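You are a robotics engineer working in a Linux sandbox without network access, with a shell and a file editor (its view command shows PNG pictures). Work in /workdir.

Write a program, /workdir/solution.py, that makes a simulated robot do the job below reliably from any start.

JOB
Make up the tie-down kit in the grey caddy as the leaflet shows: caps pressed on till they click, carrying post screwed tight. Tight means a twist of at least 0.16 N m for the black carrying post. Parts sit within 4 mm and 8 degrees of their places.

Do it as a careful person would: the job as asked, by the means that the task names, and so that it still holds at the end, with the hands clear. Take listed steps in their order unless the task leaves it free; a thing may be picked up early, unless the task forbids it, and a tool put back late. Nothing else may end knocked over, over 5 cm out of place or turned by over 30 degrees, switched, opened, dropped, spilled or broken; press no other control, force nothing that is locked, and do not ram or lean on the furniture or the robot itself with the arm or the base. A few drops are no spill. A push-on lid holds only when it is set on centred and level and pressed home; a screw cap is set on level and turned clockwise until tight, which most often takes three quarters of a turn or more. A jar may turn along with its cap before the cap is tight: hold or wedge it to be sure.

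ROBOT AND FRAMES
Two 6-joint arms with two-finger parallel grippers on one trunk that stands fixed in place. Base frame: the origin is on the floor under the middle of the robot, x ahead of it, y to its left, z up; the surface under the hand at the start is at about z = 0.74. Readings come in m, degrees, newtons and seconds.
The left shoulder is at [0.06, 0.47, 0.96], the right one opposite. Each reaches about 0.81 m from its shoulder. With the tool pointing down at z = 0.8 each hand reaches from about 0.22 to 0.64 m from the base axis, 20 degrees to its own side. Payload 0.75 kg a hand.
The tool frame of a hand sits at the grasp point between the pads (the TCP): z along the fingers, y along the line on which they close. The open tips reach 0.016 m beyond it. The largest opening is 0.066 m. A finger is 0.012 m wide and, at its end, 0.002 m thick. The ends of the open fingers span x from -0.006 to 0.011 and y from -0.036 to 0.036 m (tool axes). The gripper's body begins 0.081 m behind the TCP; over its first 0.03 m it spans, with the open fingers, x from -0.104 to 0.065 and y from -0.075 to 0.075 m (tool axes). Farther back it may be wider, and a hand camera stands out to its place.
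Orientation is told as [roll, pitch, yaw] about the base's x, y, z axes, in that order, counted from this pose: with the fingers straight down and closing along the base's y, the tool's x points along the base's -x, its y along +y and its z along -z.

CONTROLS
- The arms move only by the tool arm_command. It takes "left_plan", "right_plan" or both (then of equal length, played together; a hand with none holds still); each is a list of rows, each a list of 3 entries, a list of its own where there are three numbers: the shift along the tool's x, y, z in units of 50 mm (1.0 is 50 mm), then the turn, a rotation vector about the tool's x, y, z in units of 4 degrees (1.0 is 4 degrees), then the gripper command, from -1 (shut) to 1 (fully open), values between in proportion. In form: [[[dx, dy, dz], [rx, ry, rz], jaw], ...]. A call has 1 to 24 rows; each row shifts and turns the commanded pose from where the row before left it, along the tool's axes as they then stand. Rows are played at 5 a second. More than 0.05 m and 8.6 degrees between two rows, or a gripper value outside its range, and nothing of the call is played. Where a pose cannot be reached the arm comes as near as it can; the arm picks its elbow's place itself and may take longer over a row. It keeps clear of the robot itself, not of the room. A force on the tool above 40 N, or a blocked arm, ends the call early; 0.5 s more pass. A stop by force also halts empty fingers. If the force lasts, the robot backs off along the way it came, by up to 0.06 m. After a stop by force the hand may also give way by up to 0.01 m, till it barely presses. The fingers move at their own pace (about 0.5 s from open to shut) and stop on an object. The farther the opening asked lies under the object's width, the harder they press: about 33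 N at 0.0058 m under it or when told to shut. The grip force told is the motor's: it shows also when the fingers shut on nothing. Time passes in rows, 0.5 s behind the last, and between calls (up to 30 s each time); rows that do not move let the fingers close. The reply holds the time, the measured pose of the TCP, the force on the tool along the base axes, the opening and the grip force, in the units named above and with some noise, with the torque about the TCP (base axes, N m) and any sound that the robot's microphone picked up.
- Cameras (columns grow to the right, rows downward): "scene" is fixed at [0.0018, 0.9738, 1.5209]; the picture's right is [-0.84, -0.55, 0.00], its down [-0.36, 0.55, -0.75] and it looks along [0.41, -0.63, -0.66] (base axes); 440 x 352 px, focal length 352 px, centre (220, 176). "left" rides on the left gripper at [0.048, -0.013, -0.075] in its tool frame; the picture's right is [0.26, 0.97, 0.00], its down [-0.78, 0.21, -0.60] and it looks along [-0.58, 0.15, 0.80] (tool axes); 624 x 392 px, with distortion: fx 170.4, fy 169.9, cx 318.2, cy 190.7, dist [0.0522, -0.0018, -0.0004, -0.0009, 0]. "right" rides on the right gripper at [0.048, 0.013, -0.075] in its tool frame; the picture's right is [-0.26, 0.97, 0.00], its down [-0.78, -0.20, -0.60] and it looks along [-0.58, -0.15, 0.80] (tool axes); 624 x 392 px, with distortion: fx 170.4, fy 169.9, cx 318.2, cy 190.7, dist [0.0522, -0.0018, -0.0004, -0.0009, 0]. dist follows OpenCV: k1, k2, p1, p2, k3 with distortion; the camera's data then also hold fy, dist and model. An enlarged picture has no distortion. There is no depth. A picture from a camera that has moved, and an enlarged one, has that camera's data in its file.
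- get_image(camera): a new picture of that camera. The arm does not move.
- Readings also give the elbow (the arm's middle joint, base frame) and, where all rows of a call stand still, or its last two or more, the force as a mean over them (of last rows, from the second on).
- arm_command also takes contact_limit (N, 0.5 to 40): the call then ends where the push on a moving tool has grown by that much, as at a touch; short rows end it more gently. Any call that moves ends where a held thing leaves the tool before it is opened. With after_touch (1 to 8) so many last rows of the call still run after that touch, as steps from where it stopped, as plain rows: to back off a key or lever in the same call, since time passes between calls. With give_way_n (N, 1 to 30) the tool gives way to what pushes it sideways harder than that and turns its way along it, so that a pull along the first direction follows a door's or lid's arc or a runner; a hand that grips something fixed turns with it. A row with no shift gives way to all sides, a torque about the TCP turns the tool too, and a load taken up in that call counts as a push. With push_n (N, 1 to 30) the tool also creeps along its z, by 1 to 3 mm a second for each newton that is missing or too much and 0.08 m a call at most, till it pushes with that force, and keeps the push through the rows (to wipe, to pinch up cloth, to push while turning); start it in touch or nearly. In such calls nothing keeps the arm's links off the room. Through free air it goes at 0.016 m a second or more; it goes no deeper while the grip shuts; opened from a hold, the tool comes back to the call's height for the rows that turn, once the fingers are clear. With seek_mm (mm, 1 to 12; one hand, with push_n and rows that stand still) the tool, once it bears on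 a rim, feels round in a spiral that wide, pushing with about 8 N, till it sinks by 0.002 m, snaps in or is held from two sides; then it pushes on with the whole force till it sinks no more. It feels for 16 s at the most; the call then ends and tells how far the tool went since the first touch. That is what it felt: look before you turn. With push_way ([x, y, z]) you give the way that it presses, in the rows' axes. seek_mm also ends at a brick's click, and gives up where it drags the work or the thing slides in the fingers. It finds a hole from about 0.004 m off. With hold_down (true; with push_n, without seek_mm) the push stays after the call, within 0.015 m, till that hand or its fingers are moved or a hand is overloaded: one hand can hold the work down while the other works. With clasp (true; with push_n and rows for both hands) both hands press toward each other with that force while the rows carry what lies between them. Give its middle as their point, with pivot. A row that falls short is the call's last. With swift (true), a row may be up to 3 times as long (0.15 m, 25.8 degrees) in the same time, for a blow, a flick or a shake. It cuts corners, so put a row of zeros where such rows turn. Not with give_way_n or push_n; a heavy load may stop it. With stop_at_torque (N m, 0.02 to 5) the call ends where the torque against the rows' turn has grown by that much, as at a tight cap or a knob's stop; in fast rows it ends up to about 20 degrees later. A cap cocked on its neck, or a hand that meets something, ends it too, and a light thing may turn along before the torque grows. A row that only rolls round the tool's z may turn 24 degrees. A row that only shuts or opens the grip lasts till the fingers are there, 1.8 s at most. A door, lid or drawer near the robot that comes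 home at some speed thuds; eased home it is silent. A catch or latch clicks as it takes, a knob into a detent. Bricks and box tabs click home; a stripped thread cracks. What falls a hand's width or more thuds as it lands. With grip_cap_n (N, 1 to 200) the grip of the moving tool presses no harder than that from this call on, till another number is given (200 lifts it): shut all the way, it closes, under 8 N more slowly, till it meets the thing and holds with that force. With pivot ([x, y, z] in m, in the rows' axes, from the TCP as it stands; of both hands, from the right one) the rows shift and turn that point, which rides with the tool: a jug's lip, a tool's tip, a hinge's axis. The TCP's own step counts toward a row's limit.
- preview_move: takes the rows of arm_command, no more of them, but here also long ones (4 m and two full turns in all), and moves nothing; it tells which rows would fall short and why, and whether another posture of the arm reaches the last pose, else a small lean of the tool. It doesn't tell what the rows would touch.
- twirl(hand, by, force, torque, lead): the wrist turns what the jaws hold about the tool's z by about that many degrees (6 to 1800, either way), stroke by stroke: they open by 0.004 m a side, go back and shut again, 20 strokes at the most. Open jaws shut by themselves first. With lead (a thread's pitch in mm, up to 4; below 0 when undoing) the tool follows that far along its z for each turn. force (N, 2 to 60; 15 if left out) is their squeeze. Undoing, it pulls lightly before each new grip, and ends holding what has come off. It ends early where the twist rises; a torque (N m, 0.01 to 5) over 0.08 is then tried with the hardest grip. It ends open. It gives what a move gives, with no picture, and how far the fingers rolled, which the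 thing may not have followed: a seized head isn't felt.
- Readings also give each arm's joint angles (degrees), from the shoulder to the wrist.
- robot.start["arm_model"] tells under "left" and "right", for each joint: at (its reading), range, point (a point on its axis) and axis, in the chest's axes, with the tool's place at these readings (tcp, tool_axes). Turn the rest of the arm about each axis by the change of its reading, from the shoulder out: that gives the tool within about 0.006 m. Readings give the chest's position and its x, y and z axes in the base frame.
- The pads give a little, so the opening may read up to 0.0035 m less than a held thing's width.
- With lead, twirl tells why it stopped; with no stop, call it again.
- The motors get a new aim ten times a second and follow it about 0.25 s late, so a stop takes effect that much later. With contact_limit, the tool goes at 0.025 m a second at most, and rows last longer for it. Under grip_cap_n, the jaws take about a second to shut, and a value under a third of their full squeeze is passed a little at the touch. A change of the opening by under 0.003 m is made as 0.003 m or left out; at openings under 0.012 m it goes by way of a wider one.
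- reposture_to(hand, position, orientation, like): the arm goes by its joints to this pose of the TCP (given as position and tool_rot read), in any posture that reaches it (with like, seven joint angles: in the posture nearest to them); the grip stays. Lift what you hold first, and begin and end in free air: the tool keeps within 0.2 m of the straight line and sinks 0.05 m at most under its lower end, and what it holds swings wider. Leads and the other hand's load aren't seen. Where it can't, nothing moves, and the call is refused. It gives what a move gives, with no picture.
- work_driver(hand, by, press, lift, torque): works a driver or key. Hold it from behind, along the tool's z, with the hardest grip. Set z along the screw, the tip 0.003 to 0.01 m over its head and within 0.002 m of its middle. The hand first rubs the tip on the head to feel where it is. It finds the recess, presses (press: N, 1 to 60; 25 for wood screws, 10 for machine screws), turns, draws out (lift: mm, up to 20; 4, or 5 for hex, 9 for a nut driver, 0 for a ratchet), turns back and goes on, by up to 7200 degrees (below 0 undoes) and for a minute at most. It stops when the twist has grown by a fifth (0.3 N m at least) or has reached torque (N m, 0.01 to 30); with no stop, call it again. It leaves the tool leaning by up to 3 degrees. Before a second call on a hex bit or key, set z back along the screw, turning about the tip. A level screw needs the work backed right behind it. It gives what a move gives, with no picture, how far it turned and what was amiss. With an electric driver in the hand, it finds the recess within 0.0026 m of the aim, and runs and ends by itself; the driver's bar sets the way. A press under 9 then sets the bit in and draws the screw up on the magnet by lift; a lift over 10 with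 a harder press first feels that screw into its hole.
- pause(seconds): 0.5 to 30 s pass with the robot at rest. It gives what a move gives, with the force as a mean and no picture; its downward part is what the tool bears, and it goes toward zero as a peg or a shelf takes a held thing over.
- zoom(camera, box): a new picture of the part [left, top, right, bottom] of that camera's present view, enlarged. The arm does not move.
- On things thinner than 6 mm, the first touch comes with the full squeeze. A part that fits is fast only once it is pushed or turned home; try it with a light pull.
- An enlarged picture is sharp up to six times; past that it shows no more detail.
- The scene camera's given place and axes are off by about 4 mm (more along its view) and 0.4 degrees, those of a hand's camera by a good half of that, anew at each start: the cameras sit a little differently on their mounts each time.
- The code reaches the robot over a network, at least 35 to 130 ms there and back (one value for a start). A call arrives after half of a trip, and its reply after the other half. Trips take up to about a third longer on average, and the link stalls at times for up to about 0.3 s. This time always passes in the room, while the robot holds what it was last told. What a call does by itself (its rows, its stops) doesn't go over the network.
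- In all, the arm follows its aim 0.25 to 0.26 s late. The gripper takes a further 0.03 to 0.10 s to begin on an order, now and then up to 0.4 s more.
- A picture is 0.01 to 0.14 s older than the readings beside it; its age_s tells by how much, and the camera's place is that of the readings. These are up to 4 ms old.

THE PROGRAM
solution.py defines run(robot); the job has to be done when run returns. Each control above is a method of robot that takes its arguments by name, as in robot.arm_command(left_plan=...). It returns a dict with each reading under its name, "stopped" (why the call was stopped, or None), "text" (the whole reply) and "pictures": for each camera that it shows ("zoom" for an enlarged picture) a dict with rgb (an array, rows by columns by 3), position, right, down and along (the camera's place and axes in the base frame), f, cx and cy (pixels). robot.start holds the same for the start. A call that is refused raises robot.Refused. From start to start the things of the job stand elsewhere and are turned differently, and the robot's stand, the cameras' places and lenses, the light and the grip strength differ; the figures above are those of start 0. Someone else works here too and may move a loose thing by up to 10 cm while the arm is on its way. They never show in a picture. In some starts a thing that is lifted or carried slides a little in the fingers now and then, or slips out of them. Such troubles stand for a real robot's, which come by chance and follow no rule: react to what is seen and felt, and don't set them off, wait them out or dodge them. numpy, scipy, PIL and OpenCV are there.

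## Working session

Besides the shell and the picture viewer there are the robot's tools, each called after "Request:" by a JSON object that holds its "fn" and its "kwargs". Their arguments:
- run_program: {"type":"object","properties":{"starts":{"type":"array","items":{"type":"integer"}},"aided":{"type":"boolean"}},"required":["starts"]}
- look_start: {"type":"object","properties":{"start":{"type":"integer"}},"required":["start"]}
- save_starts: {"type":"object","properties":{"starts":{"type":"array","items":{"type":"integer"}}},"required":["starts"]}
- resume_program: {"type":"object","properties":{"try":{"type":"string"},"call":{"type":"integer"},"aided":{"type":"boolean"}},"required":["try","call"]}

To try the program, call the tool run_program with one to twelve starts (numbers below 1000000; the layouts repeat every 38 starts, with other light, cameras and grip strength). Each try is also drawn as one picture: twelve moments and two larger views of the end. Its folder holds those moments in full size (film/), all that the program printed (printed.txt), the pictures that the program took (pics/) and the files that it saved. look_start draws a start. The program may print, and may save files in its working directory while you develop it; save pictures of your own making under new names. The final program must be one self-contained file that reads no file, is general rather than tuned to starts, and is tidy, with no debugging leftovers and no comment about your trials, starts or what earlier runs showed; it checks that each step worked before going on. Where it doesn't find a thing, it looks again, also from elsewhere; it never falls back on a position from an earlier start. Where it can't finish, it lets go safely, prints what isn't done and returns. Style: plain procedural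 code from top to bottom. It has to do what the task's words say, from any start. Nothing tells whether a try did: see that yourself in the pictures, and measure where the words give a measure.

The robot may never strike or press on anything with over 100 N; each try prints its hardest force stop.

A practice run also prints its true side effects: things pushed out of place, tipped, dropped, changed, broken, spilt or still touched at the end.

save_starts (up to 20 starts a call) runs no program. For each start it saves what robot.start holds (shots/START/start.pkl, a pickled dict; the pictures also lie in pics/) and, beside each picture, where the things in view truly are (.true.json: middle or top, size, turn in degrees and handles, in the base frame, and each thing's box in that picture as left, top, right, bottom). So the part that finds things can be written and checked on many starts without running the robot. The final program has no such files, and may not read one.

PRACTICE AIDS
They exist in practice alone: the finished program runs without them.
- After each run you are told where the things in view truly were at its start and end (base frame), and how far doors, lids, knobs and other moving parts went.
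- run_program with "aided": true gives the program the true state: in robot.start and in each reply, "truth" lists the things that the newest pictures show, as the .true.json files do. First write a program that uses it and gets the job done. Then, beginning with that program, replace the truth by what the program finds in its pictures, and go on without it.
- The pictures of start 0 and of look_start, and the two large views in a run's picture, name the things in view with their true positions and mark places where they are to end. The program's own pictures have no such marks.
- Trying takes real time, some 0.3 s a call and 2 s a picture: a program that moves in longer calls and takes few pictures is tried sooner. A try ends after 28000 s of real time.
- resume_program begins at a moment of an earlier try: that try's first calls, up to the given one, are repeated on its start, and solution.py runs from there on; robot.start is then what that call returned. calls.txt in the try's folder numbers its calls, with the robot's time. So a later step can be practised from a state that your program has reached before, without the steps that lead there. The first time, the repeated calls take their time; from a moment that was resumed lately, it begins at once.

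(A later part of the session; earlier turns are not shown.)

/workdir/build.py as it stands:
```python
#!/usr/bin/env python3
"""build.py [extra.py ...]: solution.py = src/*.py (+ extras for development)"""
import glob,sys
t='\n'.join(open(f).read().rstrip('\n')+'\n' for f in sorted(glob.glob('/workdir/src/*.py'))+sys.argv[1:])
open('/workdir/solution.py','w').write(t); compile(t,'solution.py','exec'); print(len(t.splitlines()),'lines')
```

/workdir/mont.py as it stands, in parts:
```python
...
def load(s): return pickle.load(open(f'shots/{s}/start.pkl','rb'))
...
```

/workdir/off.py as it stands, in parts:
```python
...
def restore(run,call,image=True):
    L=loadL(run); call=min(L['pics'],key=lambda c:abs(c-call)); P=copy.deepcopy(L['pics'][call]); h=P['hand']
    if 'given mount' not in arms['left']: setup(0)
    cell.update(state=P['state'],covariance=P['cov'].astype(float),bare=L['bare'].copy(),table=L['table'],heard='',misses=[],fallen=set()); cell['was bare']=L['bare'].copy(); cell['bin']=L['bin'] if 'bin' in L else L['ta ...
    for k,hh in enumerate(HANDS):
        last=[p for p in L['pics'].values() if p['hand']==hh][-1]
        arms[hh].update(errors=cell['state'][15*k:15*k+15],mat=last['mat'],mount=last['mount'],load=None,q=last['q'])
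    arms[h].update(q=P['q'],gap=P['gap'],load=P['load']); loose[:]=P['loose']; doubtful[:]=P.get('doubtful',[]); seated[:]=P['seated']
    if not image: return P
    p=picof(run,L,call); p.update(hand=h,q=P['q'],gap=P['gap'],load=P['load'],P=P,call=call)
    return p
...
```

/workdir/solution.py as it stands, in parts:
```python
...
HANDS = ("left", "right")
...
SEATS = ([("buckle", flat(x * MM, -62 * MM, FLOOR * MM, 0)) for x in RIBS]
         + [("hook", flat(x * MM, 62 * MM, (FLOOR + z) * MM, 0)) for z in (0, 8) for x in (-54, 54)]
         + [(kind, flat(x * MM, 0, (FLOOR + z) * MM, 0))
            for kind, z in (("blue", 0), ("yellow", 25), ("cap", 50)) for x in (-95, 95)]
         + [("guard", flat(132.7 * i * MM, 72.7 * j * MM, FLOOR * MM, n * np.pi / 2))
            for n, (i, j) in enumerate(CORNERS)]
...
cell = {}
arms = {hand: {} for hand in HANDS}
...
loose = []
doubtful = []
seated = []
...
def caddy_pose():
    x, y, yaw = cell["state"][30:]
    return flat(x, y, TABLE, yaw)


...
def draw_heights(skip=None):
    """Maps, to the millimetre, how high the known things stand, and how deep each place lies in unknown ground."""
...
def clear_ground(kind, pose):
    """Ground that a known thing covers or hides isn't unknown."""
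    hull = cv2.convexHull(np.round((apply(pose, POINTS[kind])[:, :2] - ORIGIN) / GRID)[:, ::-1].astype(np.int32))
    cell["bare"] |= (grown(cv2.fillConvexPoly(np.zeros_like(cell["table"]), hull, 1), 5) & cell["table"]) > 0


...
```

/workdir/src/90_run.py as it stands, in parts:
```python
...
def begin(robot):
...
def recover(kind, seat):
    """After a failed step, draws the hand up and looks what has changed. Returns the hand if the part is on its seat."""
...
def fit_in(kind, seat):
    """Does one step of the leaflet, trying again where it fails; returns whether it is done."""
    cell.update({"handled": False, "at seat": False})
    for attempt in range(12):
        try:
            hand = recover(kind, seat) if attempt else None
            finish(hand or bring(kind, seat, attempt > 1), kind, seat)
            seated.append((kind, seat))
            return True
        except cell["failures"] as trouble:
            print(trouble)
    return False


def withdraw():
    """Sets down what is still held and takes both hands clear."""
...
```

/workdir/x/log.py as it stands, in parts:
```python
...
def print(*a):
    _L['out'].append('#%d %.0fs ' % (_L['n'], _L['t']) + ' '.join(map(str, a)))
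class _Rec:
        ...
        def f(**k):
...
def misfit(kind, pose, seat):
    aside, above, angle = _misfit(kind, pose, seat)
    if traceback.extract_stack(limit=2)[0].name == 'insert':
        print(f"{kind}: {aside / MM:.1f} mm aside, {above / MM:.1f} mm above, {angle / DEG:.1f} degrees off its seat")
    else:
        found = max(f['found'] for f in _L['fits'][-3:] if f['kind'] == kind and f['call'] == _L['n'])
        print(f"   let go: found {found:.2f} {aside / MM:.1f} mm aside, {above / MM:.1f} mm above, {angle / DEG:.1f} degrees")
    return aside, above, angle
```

View /workdir/runs/031_start93/film.png

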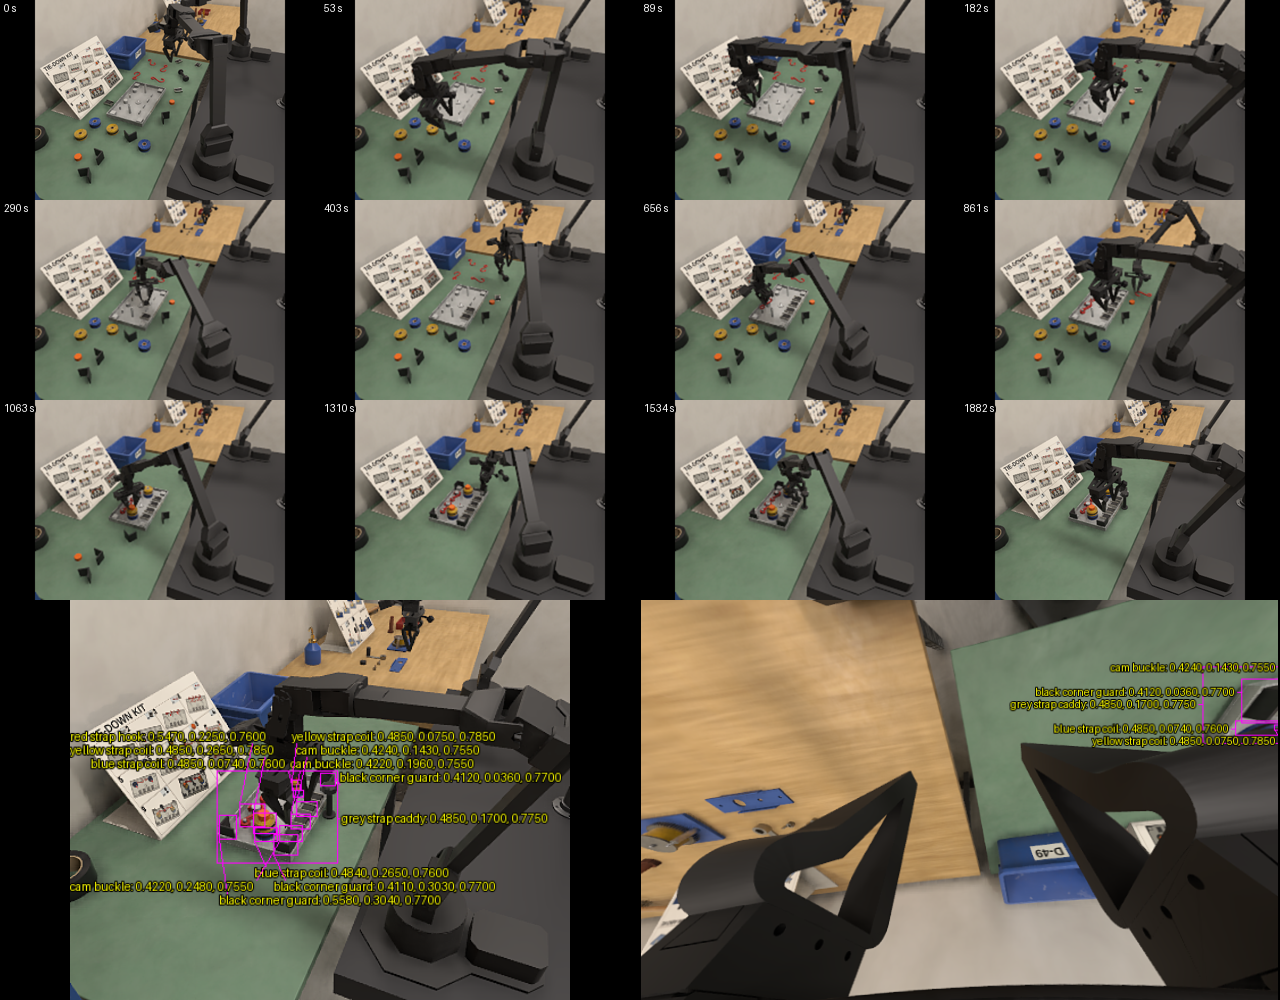

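```bash
cd /workdir && cat x/res.py; cat vl.py; cat x/drop.py; grep -n "^#9[0-5][0-9] " runs/031_start93/out.txt | cut -c1-200; sed -n '915,942p' runs/031_start93/calls.txt; ls runs/030_start93 runs/030_start93/pics 2>&1 | head
```

```text
def trial(robot):
    s = dict(robot.pause(seconds=0.5)); s['pictures'] = {h: robot.get_image(camera=h)['pictures'][h] for h in HANDS}
    robot.start = s
    begin(robot); seated[:] = SEATS[:1]; cell['state'][32] = -90 * DEG
    survey(); cell['last seen'] = caddy_pose()
    loose[:] = sorted(loose, key=lambda p: p['pose'][0, 3])
    keep = [p for p in loose if p['kind'] == 'buckle'][0]
    keep['score'] = 30
    fit_in(*SEATS[1]); withdraw()
# vl.py run calls...   : overlay of the fits of these calls
import sys
exec(open('/workdir/dev.py').read())
import json
def loadL(run):
    return pickle.load(open(f'/workdir/runs/{run}/L.pkl','rb'))
def picof(run,L,call):
    fs=sorted(glob.glob(f'/workdir/runs/{run}/pics/*_zoom.png'),key=lambda f:int(os.path.basename(f).split('_')[0]))
    zc=[i+1 for i,c in enumerate(L['calls']) if c[0]=='zoom']
    f=fs[zc.index(call)]
    p=dict(L['calls'][call-1][2]['pictures']['zoom']); p['rgb']=cv2.imread(f)[...,::-1].copy(); p['smooth']=cv2.GaussianBlur(p['rgb'].astype(np.float32),(0,0),.7)
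    return p
if __name__=='__main__':
    os.system('rm -f /workdir/v/a.png'); run=sys.argv[1]; L=loadL(run); ims=[]
    raw='raw' in sys.argv; args=[a for a in sys.argv[2:] if a!='raw']
    calls=[]
    zc=[i+1 for i,c in enumerate(L['calls']) if c[0]=='zoom']
    for a in args:
        if '-' in a: lo,hi=map(int,a.split('-')); calls+=[c for c in zc if lo<=c<=hi]
        else: calls.append(min(zc,key=lambda c:abs(c-int(a))))
    for c in calls:
        fs=[f for f in L['fits'] if f['call']==c]
        fs=[max([f for f in fs if f['kind']==k],key=lambda f:f['found']) for k in dict.fromkeys(f['kind'] for f in fs)]
        ims.append(draw(picof(run,L,c),[] if raw else [f['u'] for f in fs],txt=f'#{c} '+' '.join('%s %.2f'%(f['kind'],f['found']) for f in fs)))
    tile(ims,2 if len(ims)<=4 else 3,sc=1 if len(ims)<=4 else .75)
_insert = insert
_done = set()
def insert(hand, seat):
    load = arms[hand]['load']
    if len(seated) in _done: return _insert(hand, seat)
    _done.add(len(seated)); rng = np.random.default_rng(int(cell['state'][30] * 1e6) + len(seated))
    draw_heights(); pose = aim_for(hand, caddy_pose() @ seat)[0]
    goal = shift(*rng.uniform(-.05, .05, 2), 0.08 - seat[2, 3]) @ pose @ inv(load['held'])
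    travel(hand, goal); stay(hand, 3, min(OPEN, load['width'] + .012)); stay(hand, 3, 0.0)
    print('DROPPED', load['kind'], centre(load['kind'], inv(caddy_pose()) @ load_pose(hand)) / MM)
    raise Trouble('dropped')
def trial(robot):
    SEATS[:] = [SEATS[i] for i in (1, 4, 8, 10, 12, 14, 18)]
    global missing
    full = {'buckle': 3, 'hook': 3, 'blue': 1, 'yellow': 1, 'cap': 1, 'guard': 3, 'post': 0}
    _m = missing
    missing = lambda kind: _m(kind) + full[kind]
    _run(robot)
117:#905 1358s   plan post [312. 116. 791.]  cost 0.0 left w40 tilt 1 stop None
118:#911 1370s   plan post [312.4 115.9 791. ]  cost 0.0 left w40 tilt 1 stop None
119:#918 1380s    ! arm_command {'stopped in row 7 (left hand)': 'the held thing left the tool; the commanded pose is now the measured one'} 
120:#919 1381s the left arm was stopped in row 7 (left hand): the held thing left the tool; the commanded pose is now the measured one
121:#934 1397s   stray? post 0.55 [362.4 144.7 793. ] lean 30 out []
122:#934 1397s   stray? post 0.67 [364.  134.8 791. ] lean 1 out []
123:#934 1397s   stray? post -0.20 [456.5 -16.9 758.3] lean 90 out []
124:#934 1397s   stray? post 0.19 [431.5 299.7 780.7] lean 90 in []
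125:#934 1397s   stray? post -0.55 [844.3 227.1 758.3] lean 90 out []
126:#934 1397s   plan post [364.  134.8 791. ]  cost 0.0 left w40 tilt 1 stop None
127:#938 1410s the post isn't where it was
128:#953 1429s   stray? post 0.61 [363.9 132.2 791. ] lean 1 out []
129:#953 1429s   stray? post 0.56 [364.3 128.1 791. ] lean 1 out []
130:#953 1429s   plan post [363.9 132.2 791. ]  cost 0.0 left w40 tilt 1 stop None
131:#957 1439s the post isn't where it was
915 1375.1 s arm_command
916 1376.4 s arm_command
917 1377.8 s arm_command
918 1380.3 s arm_command
919 1381.1 s reposture_to
920 1381.8 s reposture_to
921 1382.8 s arm_command
922 1384.0 s arm_command
923 1386.6 s arm_command
924 1387.4 s reposture_to
925 1388.1 s arm_command
926 1388.2 s zoom
927 1389.8 s arm_command
928 1390.6 s reposture_to
929 1391.3 s arm_command
930 1391.4 s zoom
931 1395.4 s arm_command
932 1396.2 s reposture_to
933 1397.0 s arm_command
934 1397.0 s zoom
935 1408.6 s arm_command
936 1409.4 s reposture_to
937 1410.2 s arm_command
938 1410.2 s zoom
939 1411.2 s reposture_to
940 1412.2 s arm_command
941 1413.4 s arm_command
942 1416.4 s arm_command
ls: cannot access 'runs/030_start93/pics': No such file or directory
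runs/030_start93:
L.pkl
calls.txt
film.png
map1090.png
map1193.png
map128.png
map678.png
map781.png
```

```bash
cd /workdir && cat > x/res.py <<'EOF'
import json
def trial(robot):
    t = robot.start['t']
    for run_, call, mode in json.load(open('/workdir/resume.json')):
        L = pickle.load(open(f'/workdir/runs/{run_}/L.pkl', 'rb'))
        if abs([c[2]['t'] for c in L['calls'][:call] if 't' in c[2]][-1] - t) < 0.3: break
    else: raise RuntimeError('no match %s' % t)
    s = dict(robot.pause(seconds=0.5)); s['pictures'] = {h: robot.get_image(camera=h)['pictures'][h] for h in HANDS}
    robot.start = s
    global move
    _m = move; move = lambda *a, **k: None
    begin(robot); move = _m
    P = L['pics'][max(c for c in L['pics'] if c <= call)]
    cell['state'][:] = P['state']; cell.update(covariance=P['cov'].astype(float), bare=L['bare'].copy(), table=L['table'], bin=L['bin'])
    cell['was bare'] = L['bare'].copy(); cell['last seen'] = P['last'] if P['last'] is not None else caddy_pose()
    for h in HANDS:
        last = [p for p in L['pics'].values() if p['hand'] == h][-1]
        arms[h].update(mat=last['mat'], mount=last['mount'], calibrated=True, asked=arms[h]['gap'], parked=h != P['hand'])
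    arms[P['hand']]['load'] = P['load']
    if P['load']: arms[P['hand']]['asked'] = 0.0
    loose[:] = P['loose']; doubtful[:] = P.get('doubtful', []); seated[:] = P['seated']
    if mode == 'seated': seated.append(SEATS[len(seated)])
    del L
    for kind, pose in [("caddy", caddy_pose())] + [(part["kind"], part["pose"]) for part in loose]: clear_ground(kind, pose)
    draw_heights()
    if mode == 'recover':
        cell.update({'handled': True, 'at seat': False})
        try: recover(*SEATS[len(seated)])
        except Trouble as e: print(e)
    global range
    _r = range
    for kind, seat in SEATS[len(seated):][:globals().get('STEPS', 19)]:
        if not fit_in(kind, seat): break
    withdraw(); print('done', len(seated))
EOF
sed -i '/global range/d;/_r = range/d' x/res.py
echo '[["031_start93",934,"recover"],["031_start105",711,"seated"]]' > resume.json
cp src/90_run.py /tmp/90.py
python3 build.py x/log.py x/res.py && sed -i 's/for attempt in range(12)/for attempt in range(3)/' solution.py && python3 - <<'EOF'
import pickle
for r,c in (("031_start93",934),("031_start105",711)):
    L=pickle.load(open(f'runs/{r}/L.pkl','rb')); print(L['calls'][c-1][0], [k for k in L['calls'][c-1][2]][:6], L['calls'][c-1][2].get('t'))
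EOF
sed -n '708,713p' runs/031_start105/calls.txt
```

```text
2251 lines
zoom ['stopped', 'text', '1.05 times; it has an f, cx and cy of its own', 'truth', 'pictures'] None
zoom ['stopped', 'text', '1.78 times; it has an f, cx and cy of its own', 'truth', 'pictures'] None
708 1083.0 s arm_command
709 1085.0 s arm_command
710 1086.2 s arm_command
711 1086.3 s zoom
712 1094.8 s arm_command
713 1100.2 s arm_command
```

```bash
cd /workdir && echo '[["031_start93",933,"recover"],["031_start105",710,"seated"]]' > resume.json
```

```text
(no output)
```

Request:
{"fn": "resume_program", "kwargs": {"try": "031_start93", "call": 933, "aided": true}}

```text
start 93: the program ran to its end; ended at 1496 s after 68 calls; force stops 0; side effects: none; picture: runs/032_start93/film.png
truly, at the start (base frame, m): grey strap caddy middle [0.51, 0.15, 0.775], turned -90.0 degrees; black corner guard middle [0.502, 0.548, 0.762], turned -1.0 degrees; blue strap coil middle [0.348, 0.417, 0.752], turned -139.0 degrees; red strap hook middle [0.503, -0.11, 0.744], turned 175.0 degrees; cam buckle middle [0.659, 0.215, 0.747], turned 87.0 degrees; black corner guard middle [0.319, 0.225, 0.762], turned 124.0 degrees; blue strap coil middle [0.631, 0.378, 0.752], turned -4.0 degrees; red strap hook middle [0.514, -0.259, 0.744], turned 93.0 degrees; cam buckle middle [0.308, -0.393, 0.747], turned 170.0 degrees; black corner guard middle [0.492, 0.64, 0.762], turned 33.0 degrees; yellow strap coil middle [0.528, 0.385, 0.752], turned -21.0 degrees; red strap hook middle [0.651, -0.099, 0.744], turned -81.0 degrees; cam buckle middle [0.342, -0.041, 0.747], turned -59.0 degrees; black corner guard middle [0.43, 0.389, 0.762], turned -121.0 degrees; yellow strap coil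 middle [0.645, 0.467, 0.752], turned 73.0 degrees; red strap hook middle [0.631, -0.307, 0.744], turned 134.0 degrees
truly, at the end (base frame, m): grey strap caddy middle [0.485, 0.17, 0.775], turned -90.0 degrees; black corner guard middle [0.412, 0.036, 0.77], turned 0.0 degrees; blue strap coil middle [0.484, 0.265, 0.76], turned -156.0 degrees; red strap hook middle [0.547, 0.117, 0.752], turned -90.0 degrees; cam buckle middle [0.422, 0.196, 0.755], turned -90.0 degrees; black corner guard middle [0.411, 0.303, 0.77], turned -90.0 degrees; blue strap coil middle [0.485, 0.074, 0.76], turned -32.0 degrees; red strap hook middle [0.546, 0.224, 0.752], turned -90.0 degrees; cam buckle middle [0.424, 0.143, 0.755], turned -90.0 degrees; black corner guard middle [0.558, 0.304, 0.77], turned -180.0 degrees; yellow strap coil middle [0.485, 0.265, 0.785], turned -34.0 degrees; red strap hook middle [0.547, 0.117, 0.76], turned -90.0 degrees; cam buckle middle [0.422, 0.248, 0.755], turned -90.0 degrees; black corner guard middle [0.559, 0.036, 0.77], turned 90.0 degrees; yellow strap coil middle [0.485, 0.075, 0.785], turned 28.0 degrees; red strap hook middle [0.547, 0.225, 0.76], turned -89.0 degrees
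seated 18 real s 73 #68 1496s done 18
```

Request:
{"fn": "resume_program", "kwargs": {"try": "031_start105", "call": 710, "aided": true}}

```text
start 105: the program ran to its end; ended at 1549 s after 253 calls; force stops 0; side effects: none; picture: runs/033_start105/film.png
truly, at the start (base frame, m): grey strap caddy middle [0.525, 0.274, 0.775], turned -89.0 degrees; black corner guard middle [0.357, 0.727, 0.762], turned 78.0 degrees; blue strap coil middle [0.48, 0.798, 0.752], turned -169.0 degrees; red strap hook middle [0.47, 0.026, 0.744], turned -40.0 degrees; cam buckle middle [0.324, 0.01, 0.747], turned 147.0 degrees; black corner guard middle [0.382, 0.615, 0.762], turned -137.0 degrees; blue strap coil middle [0.433, 0.536, 0.752], turned 88.0 degrees; red strap hook middle [0.626, -0.187, 0.744], turned 27.0 degrees; cam buckle middle [0.341, 0.34, 0.747], turned 39.0 degrees; black corner guard middle [0.639, 0.494, 0.762], turned 91.0 degrees; yellow strap coil middle [0.527, 0.676, 0.752], turned -115.0 degrees; red strap hook middle [0.584, 0.041, 0.744], turned -84.0 degrees; cam buckle middle [0.317, -0.105, 0.747], turned 142.0 degrees; black corner guard middle [0.789, 0.599, 0.762], turned 24.0 degrees; yellow strap coil middle [0.607, 0.669, 0.752], turned -89.0 degrees; red strap hook middle [0.591, -0.083, 0.744], turned 159.0 degrees
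truly, at the end (base frame, m): grey strap caddy middle [0.53, 0.271, 0.775], turned -93.0 degrees; black corner guard middle [0.597, 0.134, 0.77], turned 87.0 degrees; blue strap coil middle [0.524, 0.176, 0.76], turned 113.0 degrees; red strap hook middle [0.594, 0.322, 0.752], turned -91.0 degrees; cam buckle middle [0.471, 0.351, 0.755], turned -93.0 degrees; black corner guard middle [0.609, 0.401, 0.77], turned 177.0 degrees; blue strap coil middle [0.533, 0.365, 0.76], turned 70.0 degrees; red strap hook middle [0.588, 0.215, 0.752], turned -93.0 degrees; cam buckle middle [0.468, 0.3, 0.755], turned -93.0 degrees; black corner guard middle [0.461, 0.408, 0.77], turned -93.0 degrees; yellow strap coil middle [0.534, 0.365, 0.785], turned -150.0 degrees; red strap hook middle [0.588, 0.214, 0.76], turned -93.0 degrees; cam buckle middle [0.467, 0.248, 0.755], turned -93.0 degrees; black corner guard middle [0.45, 0.14, 0.77], turned -3.0 degrees; yellow strap coil middle [0.525, 0.176, 0.785], turned -138.0 degrees; red strap hook middle [0.593, 0.322, 0.76], turned -94.0 degrees
seated 19 real s 785 #253 1549s done 19
```

```bash
cd /workdir && cat runs/032_start93/out.txt | cut -c1-160 | head -24; echo; cat runs/033_start105/out.txt | cut -c1-160 | head -50; ls runs/032_start93/pics | head -30 | tr '\n' ' '; cat t70.py; cat t74.py
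```

```text
#2 1398s    ! get_image {'taken': ''} 
#3 1398s    ! get_image {'taken': ''} 
#20 1418s   stray? post 0.60 [364.7 132.4 791. ] lean 1 out []
#20 1418s   stray? post 0.47 [363.6 151.4 793. ] lean 30 out []
#20 1418s   plan post [365.6 129.8 791. ]  cost 0.0 left w40 tilt 1 stop None
#24 1428s the post isn't where it was
#39 1448s   plan post [369.6 155.1 758.3]  cost 7.0 left w47 tilt 1 stop [348.1 236.1]
#43 1457s   plan post [365.5 129.4 791. ]  cost 0.3 left w40 tilt 1 stop None
#47 1462s the post isn't where it was
#62 1481s   plan post [369.6 153.4 758.3]  cost 7.0 left w47 tilt 1 stop [348.1 236.1]
#66 1490s the post isn't where it was
#68 1496s done 18

#2 1088s    ! get_image {'taken': ''} 
#3 1088s    ! get_image {'taken': ''} 
#9 1099s the guard has left the fingers
#30 1124s    let go: found 0.05 1.3 mm aside, -0.2 mm above, 1.0 degrees
#34 1132s    let go: found 0.25 2.0 mm aside, -0.2 mm above, 7.5 degrees
#39 1139s the grip missed the guard
#60 1167s    let go: found 0.05 1.2 mm aside, -0.4 mm above, 0.7 degrees
#60 1167s   stray? guard 0.31 [503.7 131.2 819.6] lean 45 in []
#60 1167s   stray? guard 0.24 [768.3  64.9 800.7] lean 90 out []
#60 1167s   stray? guard 0.16 [820.7  71.3 795.8] lean 90 out []
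#60 1167s   plan guard [795.8 587.6 762.5]  cost 9.4 left w7 tilt 56 stop [472.  524.8]
#65 1199s   plan guard [796.6 592.4 762.5]  cost 10.3 left w7 tilt 56 stop [472.  524.8]
#81 1229s   plan guard [472.  524.  762.5]  cost 0.2 left w4 tilt 1 stop None
#85 1233s   plan guard [469.8 525.9 762.5]  cost 0.2 left w4 tilt 1 stop None
#99 1254s guard: 0.6 mm aside, 1.5 mm above, 0.6 degrees off its seat
#103 1259s    let go: found 0.82 0.9 mm aside, -3.3 mm above, 2.4 degrees
#103 1259s   plan post [351.4  98.7 758.3]  cost 6.4 left w40 tilt 30 stop [332. 376.]
#107 1266s   plan post [349.2  98.7 758. ]  cost 6.4 left w40 tilt 30 stop [332. 376.]
#123 1290s   plan post [332. 376. 791.]  cost 0.0 left w40 tilt 1 stop None
#127 1297s   plan post [329.  376.4 791. ]  cost 0.0 left w40 tilt 1 stop None
#143 1317s post: 0.4 mm aside, 5.0 mm above, 0.4 degrees off its seat
#192 1480s    ! arm_command {'stopped in row 17 (left hand)': 'the torque grew by the amount asked; the commanded pose is now the measured one'} 
#212 1497s max() iterable argument is empty
#234 1525s    let go: found 0.86 1.5 mm aside, 0.9 mm above, 0.7 degrees
#238 1530s    let go: found 0.75 0.5 mm aside, 1.2 mm above, 0.5 degrees
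#243 1536s    ! arm_command {'stopped in row 3 (left hand)': 'the torque grew by the amount asked; the commanded pose is now the measured one'} 
#251 1544s    let go: found 0.76 0.5 mm aside, 0.8 mm above, 0.5 degrees
#253 1549s done 19
1004_zoom.json 1004_zoom.png 1008_zoom.json 1008_zoom.png 1012_zoom.json 1012_zoom.png 1016_zoom.json 1016_zoom.png 1023_zoom.json 1023_zoom.png 1027_zoom.json 1027_zoom.png 1031_zoom.json 1031_zoom.png 1036_zoom.json 1036_zoom.png 1040_zoom.json 1040_zoom.png 1047_zoom.json 1047_zoom.png 1051_zoom.json 1051_zoom.png 1055_zoom.json 1055_zoom.png 1059_zoom.json 1059_zoom.png 994_left.json 994_left.png 995_right.json 995_right.png # re-run inspect and draw the best fit: t70.py run:call ...
exec(open('off.py').read())
ims=[]; _f=fit; R=170
for a in sys.argv[1:]:
    run,c=a.split(':'); p=restore(run,int(c)); part=p['P']['part']; look=lambda *a:p; F=[]
    def fit(pic,kind,T,cover,*a,**k):
        r=_f(pic,kind,T,cover,*a,**k); F.append((r[1],edges(pic,PATTERNS[kind],r[0],cover)[1])); return r
    r=inspect(p['hand'],part); f,us=max(F,key=lambda x:x[0])
    u=np.clip(us.mean(0).astype(int),[R,R],[624-R,388-R])
    im=draw(p,[us[::2]])[u[1]-R:u[1]+R,u[0]-R:u[0]+R].copy(); cv2.putText(im,f"{a[9:]} {f:.2f} {r is not None}",(3,14),0,.45,(0,255,255),1); ims.append(im)
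tile(ims,4)
# whole pictures with the logged best fits: t74.py run:call ...
exec(open('off.py').read())
ims=[]
for a in sys.argv[1:]:
    run,c=a.split(':'); p=restore(run,int(c)); F=[f for f in loadL(run)['fits'] if f['call']==p['call']]
    best=[max([f for f in F if f['kind']==k],key=lambda f:f['found']) for k in dict.fromkeys(f['kind'] for f in F)]
    im=draw(p,[f['u'][::1 if f['kind']=='caddy' else 3] for f in best]); cv2.putText(im,f"{run[9:]}:{p['call']} "+' '.join('%s %.2f'%(f['kind'],f['found']) for f in best),(3,14),0,.5,(0,255,255),1); ims.append(im)
tile(ims,2)
```

```bash
cd /workdir && sed -i "s/if f\['kind'\] == kind and f\['call'\] == _L\['n'\])/if f['kind'] == kind)/" x/log.py && python3 t74.py 032_start93:24 032_start93:43 032_start93:47 032_start93:66 && python3 - <<'EOF'
import pickle
L=pickle.load(open('/workdir/runs/032_start93/L.pkl','rb'))
print([(f['call'],f['kind'],round(f['found'],2)) for f in L['fits'] if f['kind']=='post'])
L=pickle.load(open('/workdir/runs/031_start93/L.pkl','rb'))
import itertools
print([(c,round(max(f['found'] for f in g),2)) for c,g in itertools.groupby([f for f in L['fits'] if f['kind']=='post'],key=lambda f:f['call'])])
EOF
```

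```text
Traceback (most recent call last):
  File "/workdir/t74.py", line 5, in <module>
    run,c=a.split(':'); p=restore(run,int(c)); F=[f for f in loadL(run)['fits'] if f['call']==p['call']]
                          ~~~~~~~^^^^^^^^^^^^
  File "<string>", line 10, in restore
IndexError: list index out of range
```

View /workdir/v/a.png

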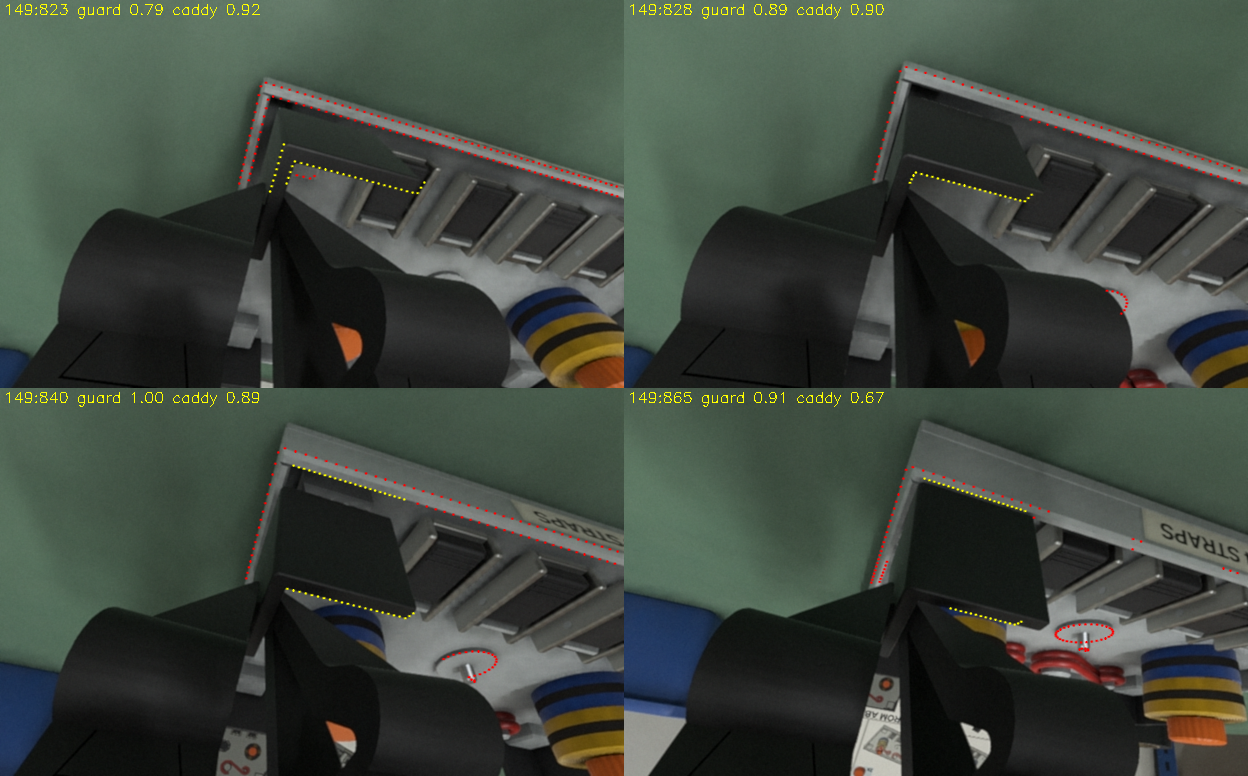

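```bash
cd /workdir && sed -i "s/last=\[p for p in L\['pics'\].values() if p\['hand'\]==hh\]\[-1\]/last=([P]+[p for p in L['pics'].values() if p['hand']==hh])[-1]/" off.py && rm v/a.png && python3 t74.py 032_start93:24 032_start93:43 032_start93:47 032_start93:66 && python3 - <<'EOF'
import pickle,itertools
for r in ('032_start93','031_start93'):
    L=pickle.load(open(f'/workdir/runs/{r}/L.pkl','rb'))
    print([(c,round(max(f['found'] for f in g),2)) for c,g in itertools.groupby([f for f in L['fits'] if f['kind']=='post'],key=lambda f:f['call'])])
EOF
```

```text
[(24, 0.18), (43, 0.82), (47, 0.2), (66, 0.18)]
[(889, 0.84), (900, 0.89), (911, 0.99), (938, 0.22), (957, 0.19), (976, 0.19), (995, 0.19), (1086, 0.13), (1108, 0.17), (1214, 0.2)]
```

View /workdir/v/a.png

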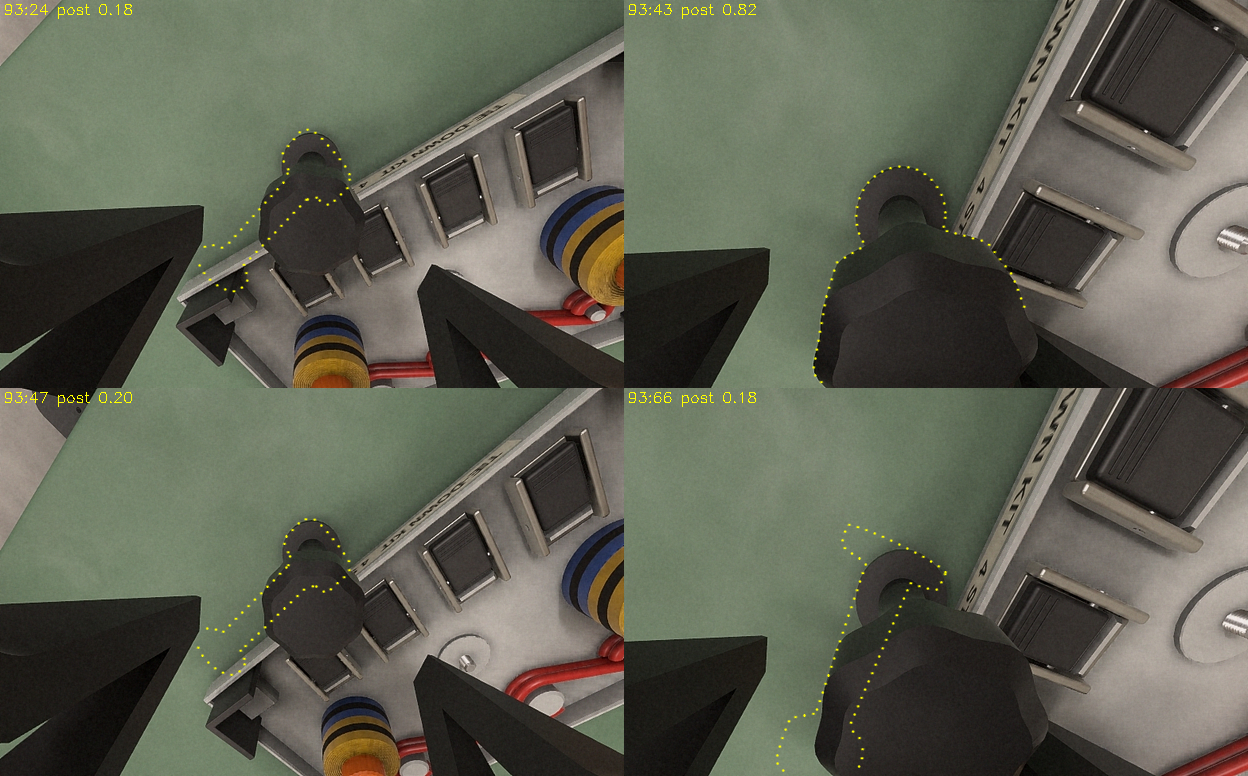

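```bash
cd /workdir && rm v/a.png; python3 t74.py 033_start105:65 033_start105:60 033_start105:56 033_start105:85 && python3 - <<'EOF'
import pickle,itertools
for r in ('033_start105','031_start105'):
    L=pickle.load(open(f'/workdir/runs/{r}/L.pkl','rb'))
    print([(c,round(max(f['found'] for f in g),2)) for c,g in itertools.groupby([f for f in L['fits'] if f['kind']=='guard top'],key=lambda f:f['call'])])
EOF
sed -n '/^#921/,$p' runs/031_start105/out.txt | cut -c1-200 | tail -12; grep -n "^#2[0-4][0-9] " runs/031_start105/out.txt | cut -c1-170
```

```text
[(65, 0.36), (85, 0.6)]
[(639, 0.73), (664, 0.55), (687, 0.48), (716, 0.29), (735, 0.28), (754, 0.27), (773, 0.33), (792, 0.33), (811, 0.3), (830, 0.31), (849, 0.24), (868, 0.29), (887, 0.35), (906, 0.3)]
#1008 1634s   stray? guard -0.18 [949.9 717.4 742.8] lean 90 out []
#1008 1634s   stray? guard 0.14 [488.8 425.  742.8] lean 90 in []
#1008 1634s   stray? guard 0.05 [495.  364.1 770.5] lean 1 in []
#1008 1634s   stray? guard 0.28 [463.5 414.7 770.5] lean 1 in [([0.446, 0.406, 0.77], -88.0, 0)]
#1008 1634s   stray? guard 0.16 [813.5 721.5 742.8] lean 90 out []
#1008 1634s   stray? guard 0.28 [800.9 721.2 742.8] lean 90 out []
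#1008 1634s   plan guard [771.6 576.  763.3] STRAY cost 33.3 left w50 tilt 56 stop [509.2 502.5]
#1013 1676s   plan guard [762.  575.2 763.3] STRAY cost 31.9 left w50 tilt 49 stop [509.5 502.7]
#1024 1693s    held moved [ 0. -0. -0. -0.  0. -0.] [0.0, 0.0, 0.0, 0.03, 0.0, 0.06]
#1029 1699s something is in the guard's way
#1033 1703s    held moved [ 0.5 -0.5 -0.4  0.2  0.   0.1] [0.05, 0.0, 0.0, 0.12, 0.02, 0.05]
#1042 1717s Not done: guard, post
16:#203 309s the buckle isn't where it was
17:#218 324s   stray? buckle 0.71 [ 327.2 -109.3  747. ] lean 1 out [([0.33, -0.108, 0.747], -179.0, 0)]
18:#218 324s   plan buckle [ 328.9 -110.2  747. ]  cost 1.4 left w34 tilt 20 stop None
19:#223 349s   plan buckle [ 326.5 -110.2  747. ]  cost 2.1 left w34 tilt 20 stop None
20:#228 360s   plan buckle [ 326.2 -111.   747. ]  cost 1.8 left w34 tilt 20 stop None
21:#242 381s buckle: 0.5 mm aside, 0.4 mm above, 0.9 degrees off its seat
22:#246 385s    let go: found 0.85 0.8 mm aside, -2.1 mm above, 1.7 degrees
23:#246 385s   plan buckle [843.1 102.2 747. ]  cost 108.0 left w0 tilt 60 stop [873.1 102.2]
24:#246 385s no way to take the buckle to its place
```

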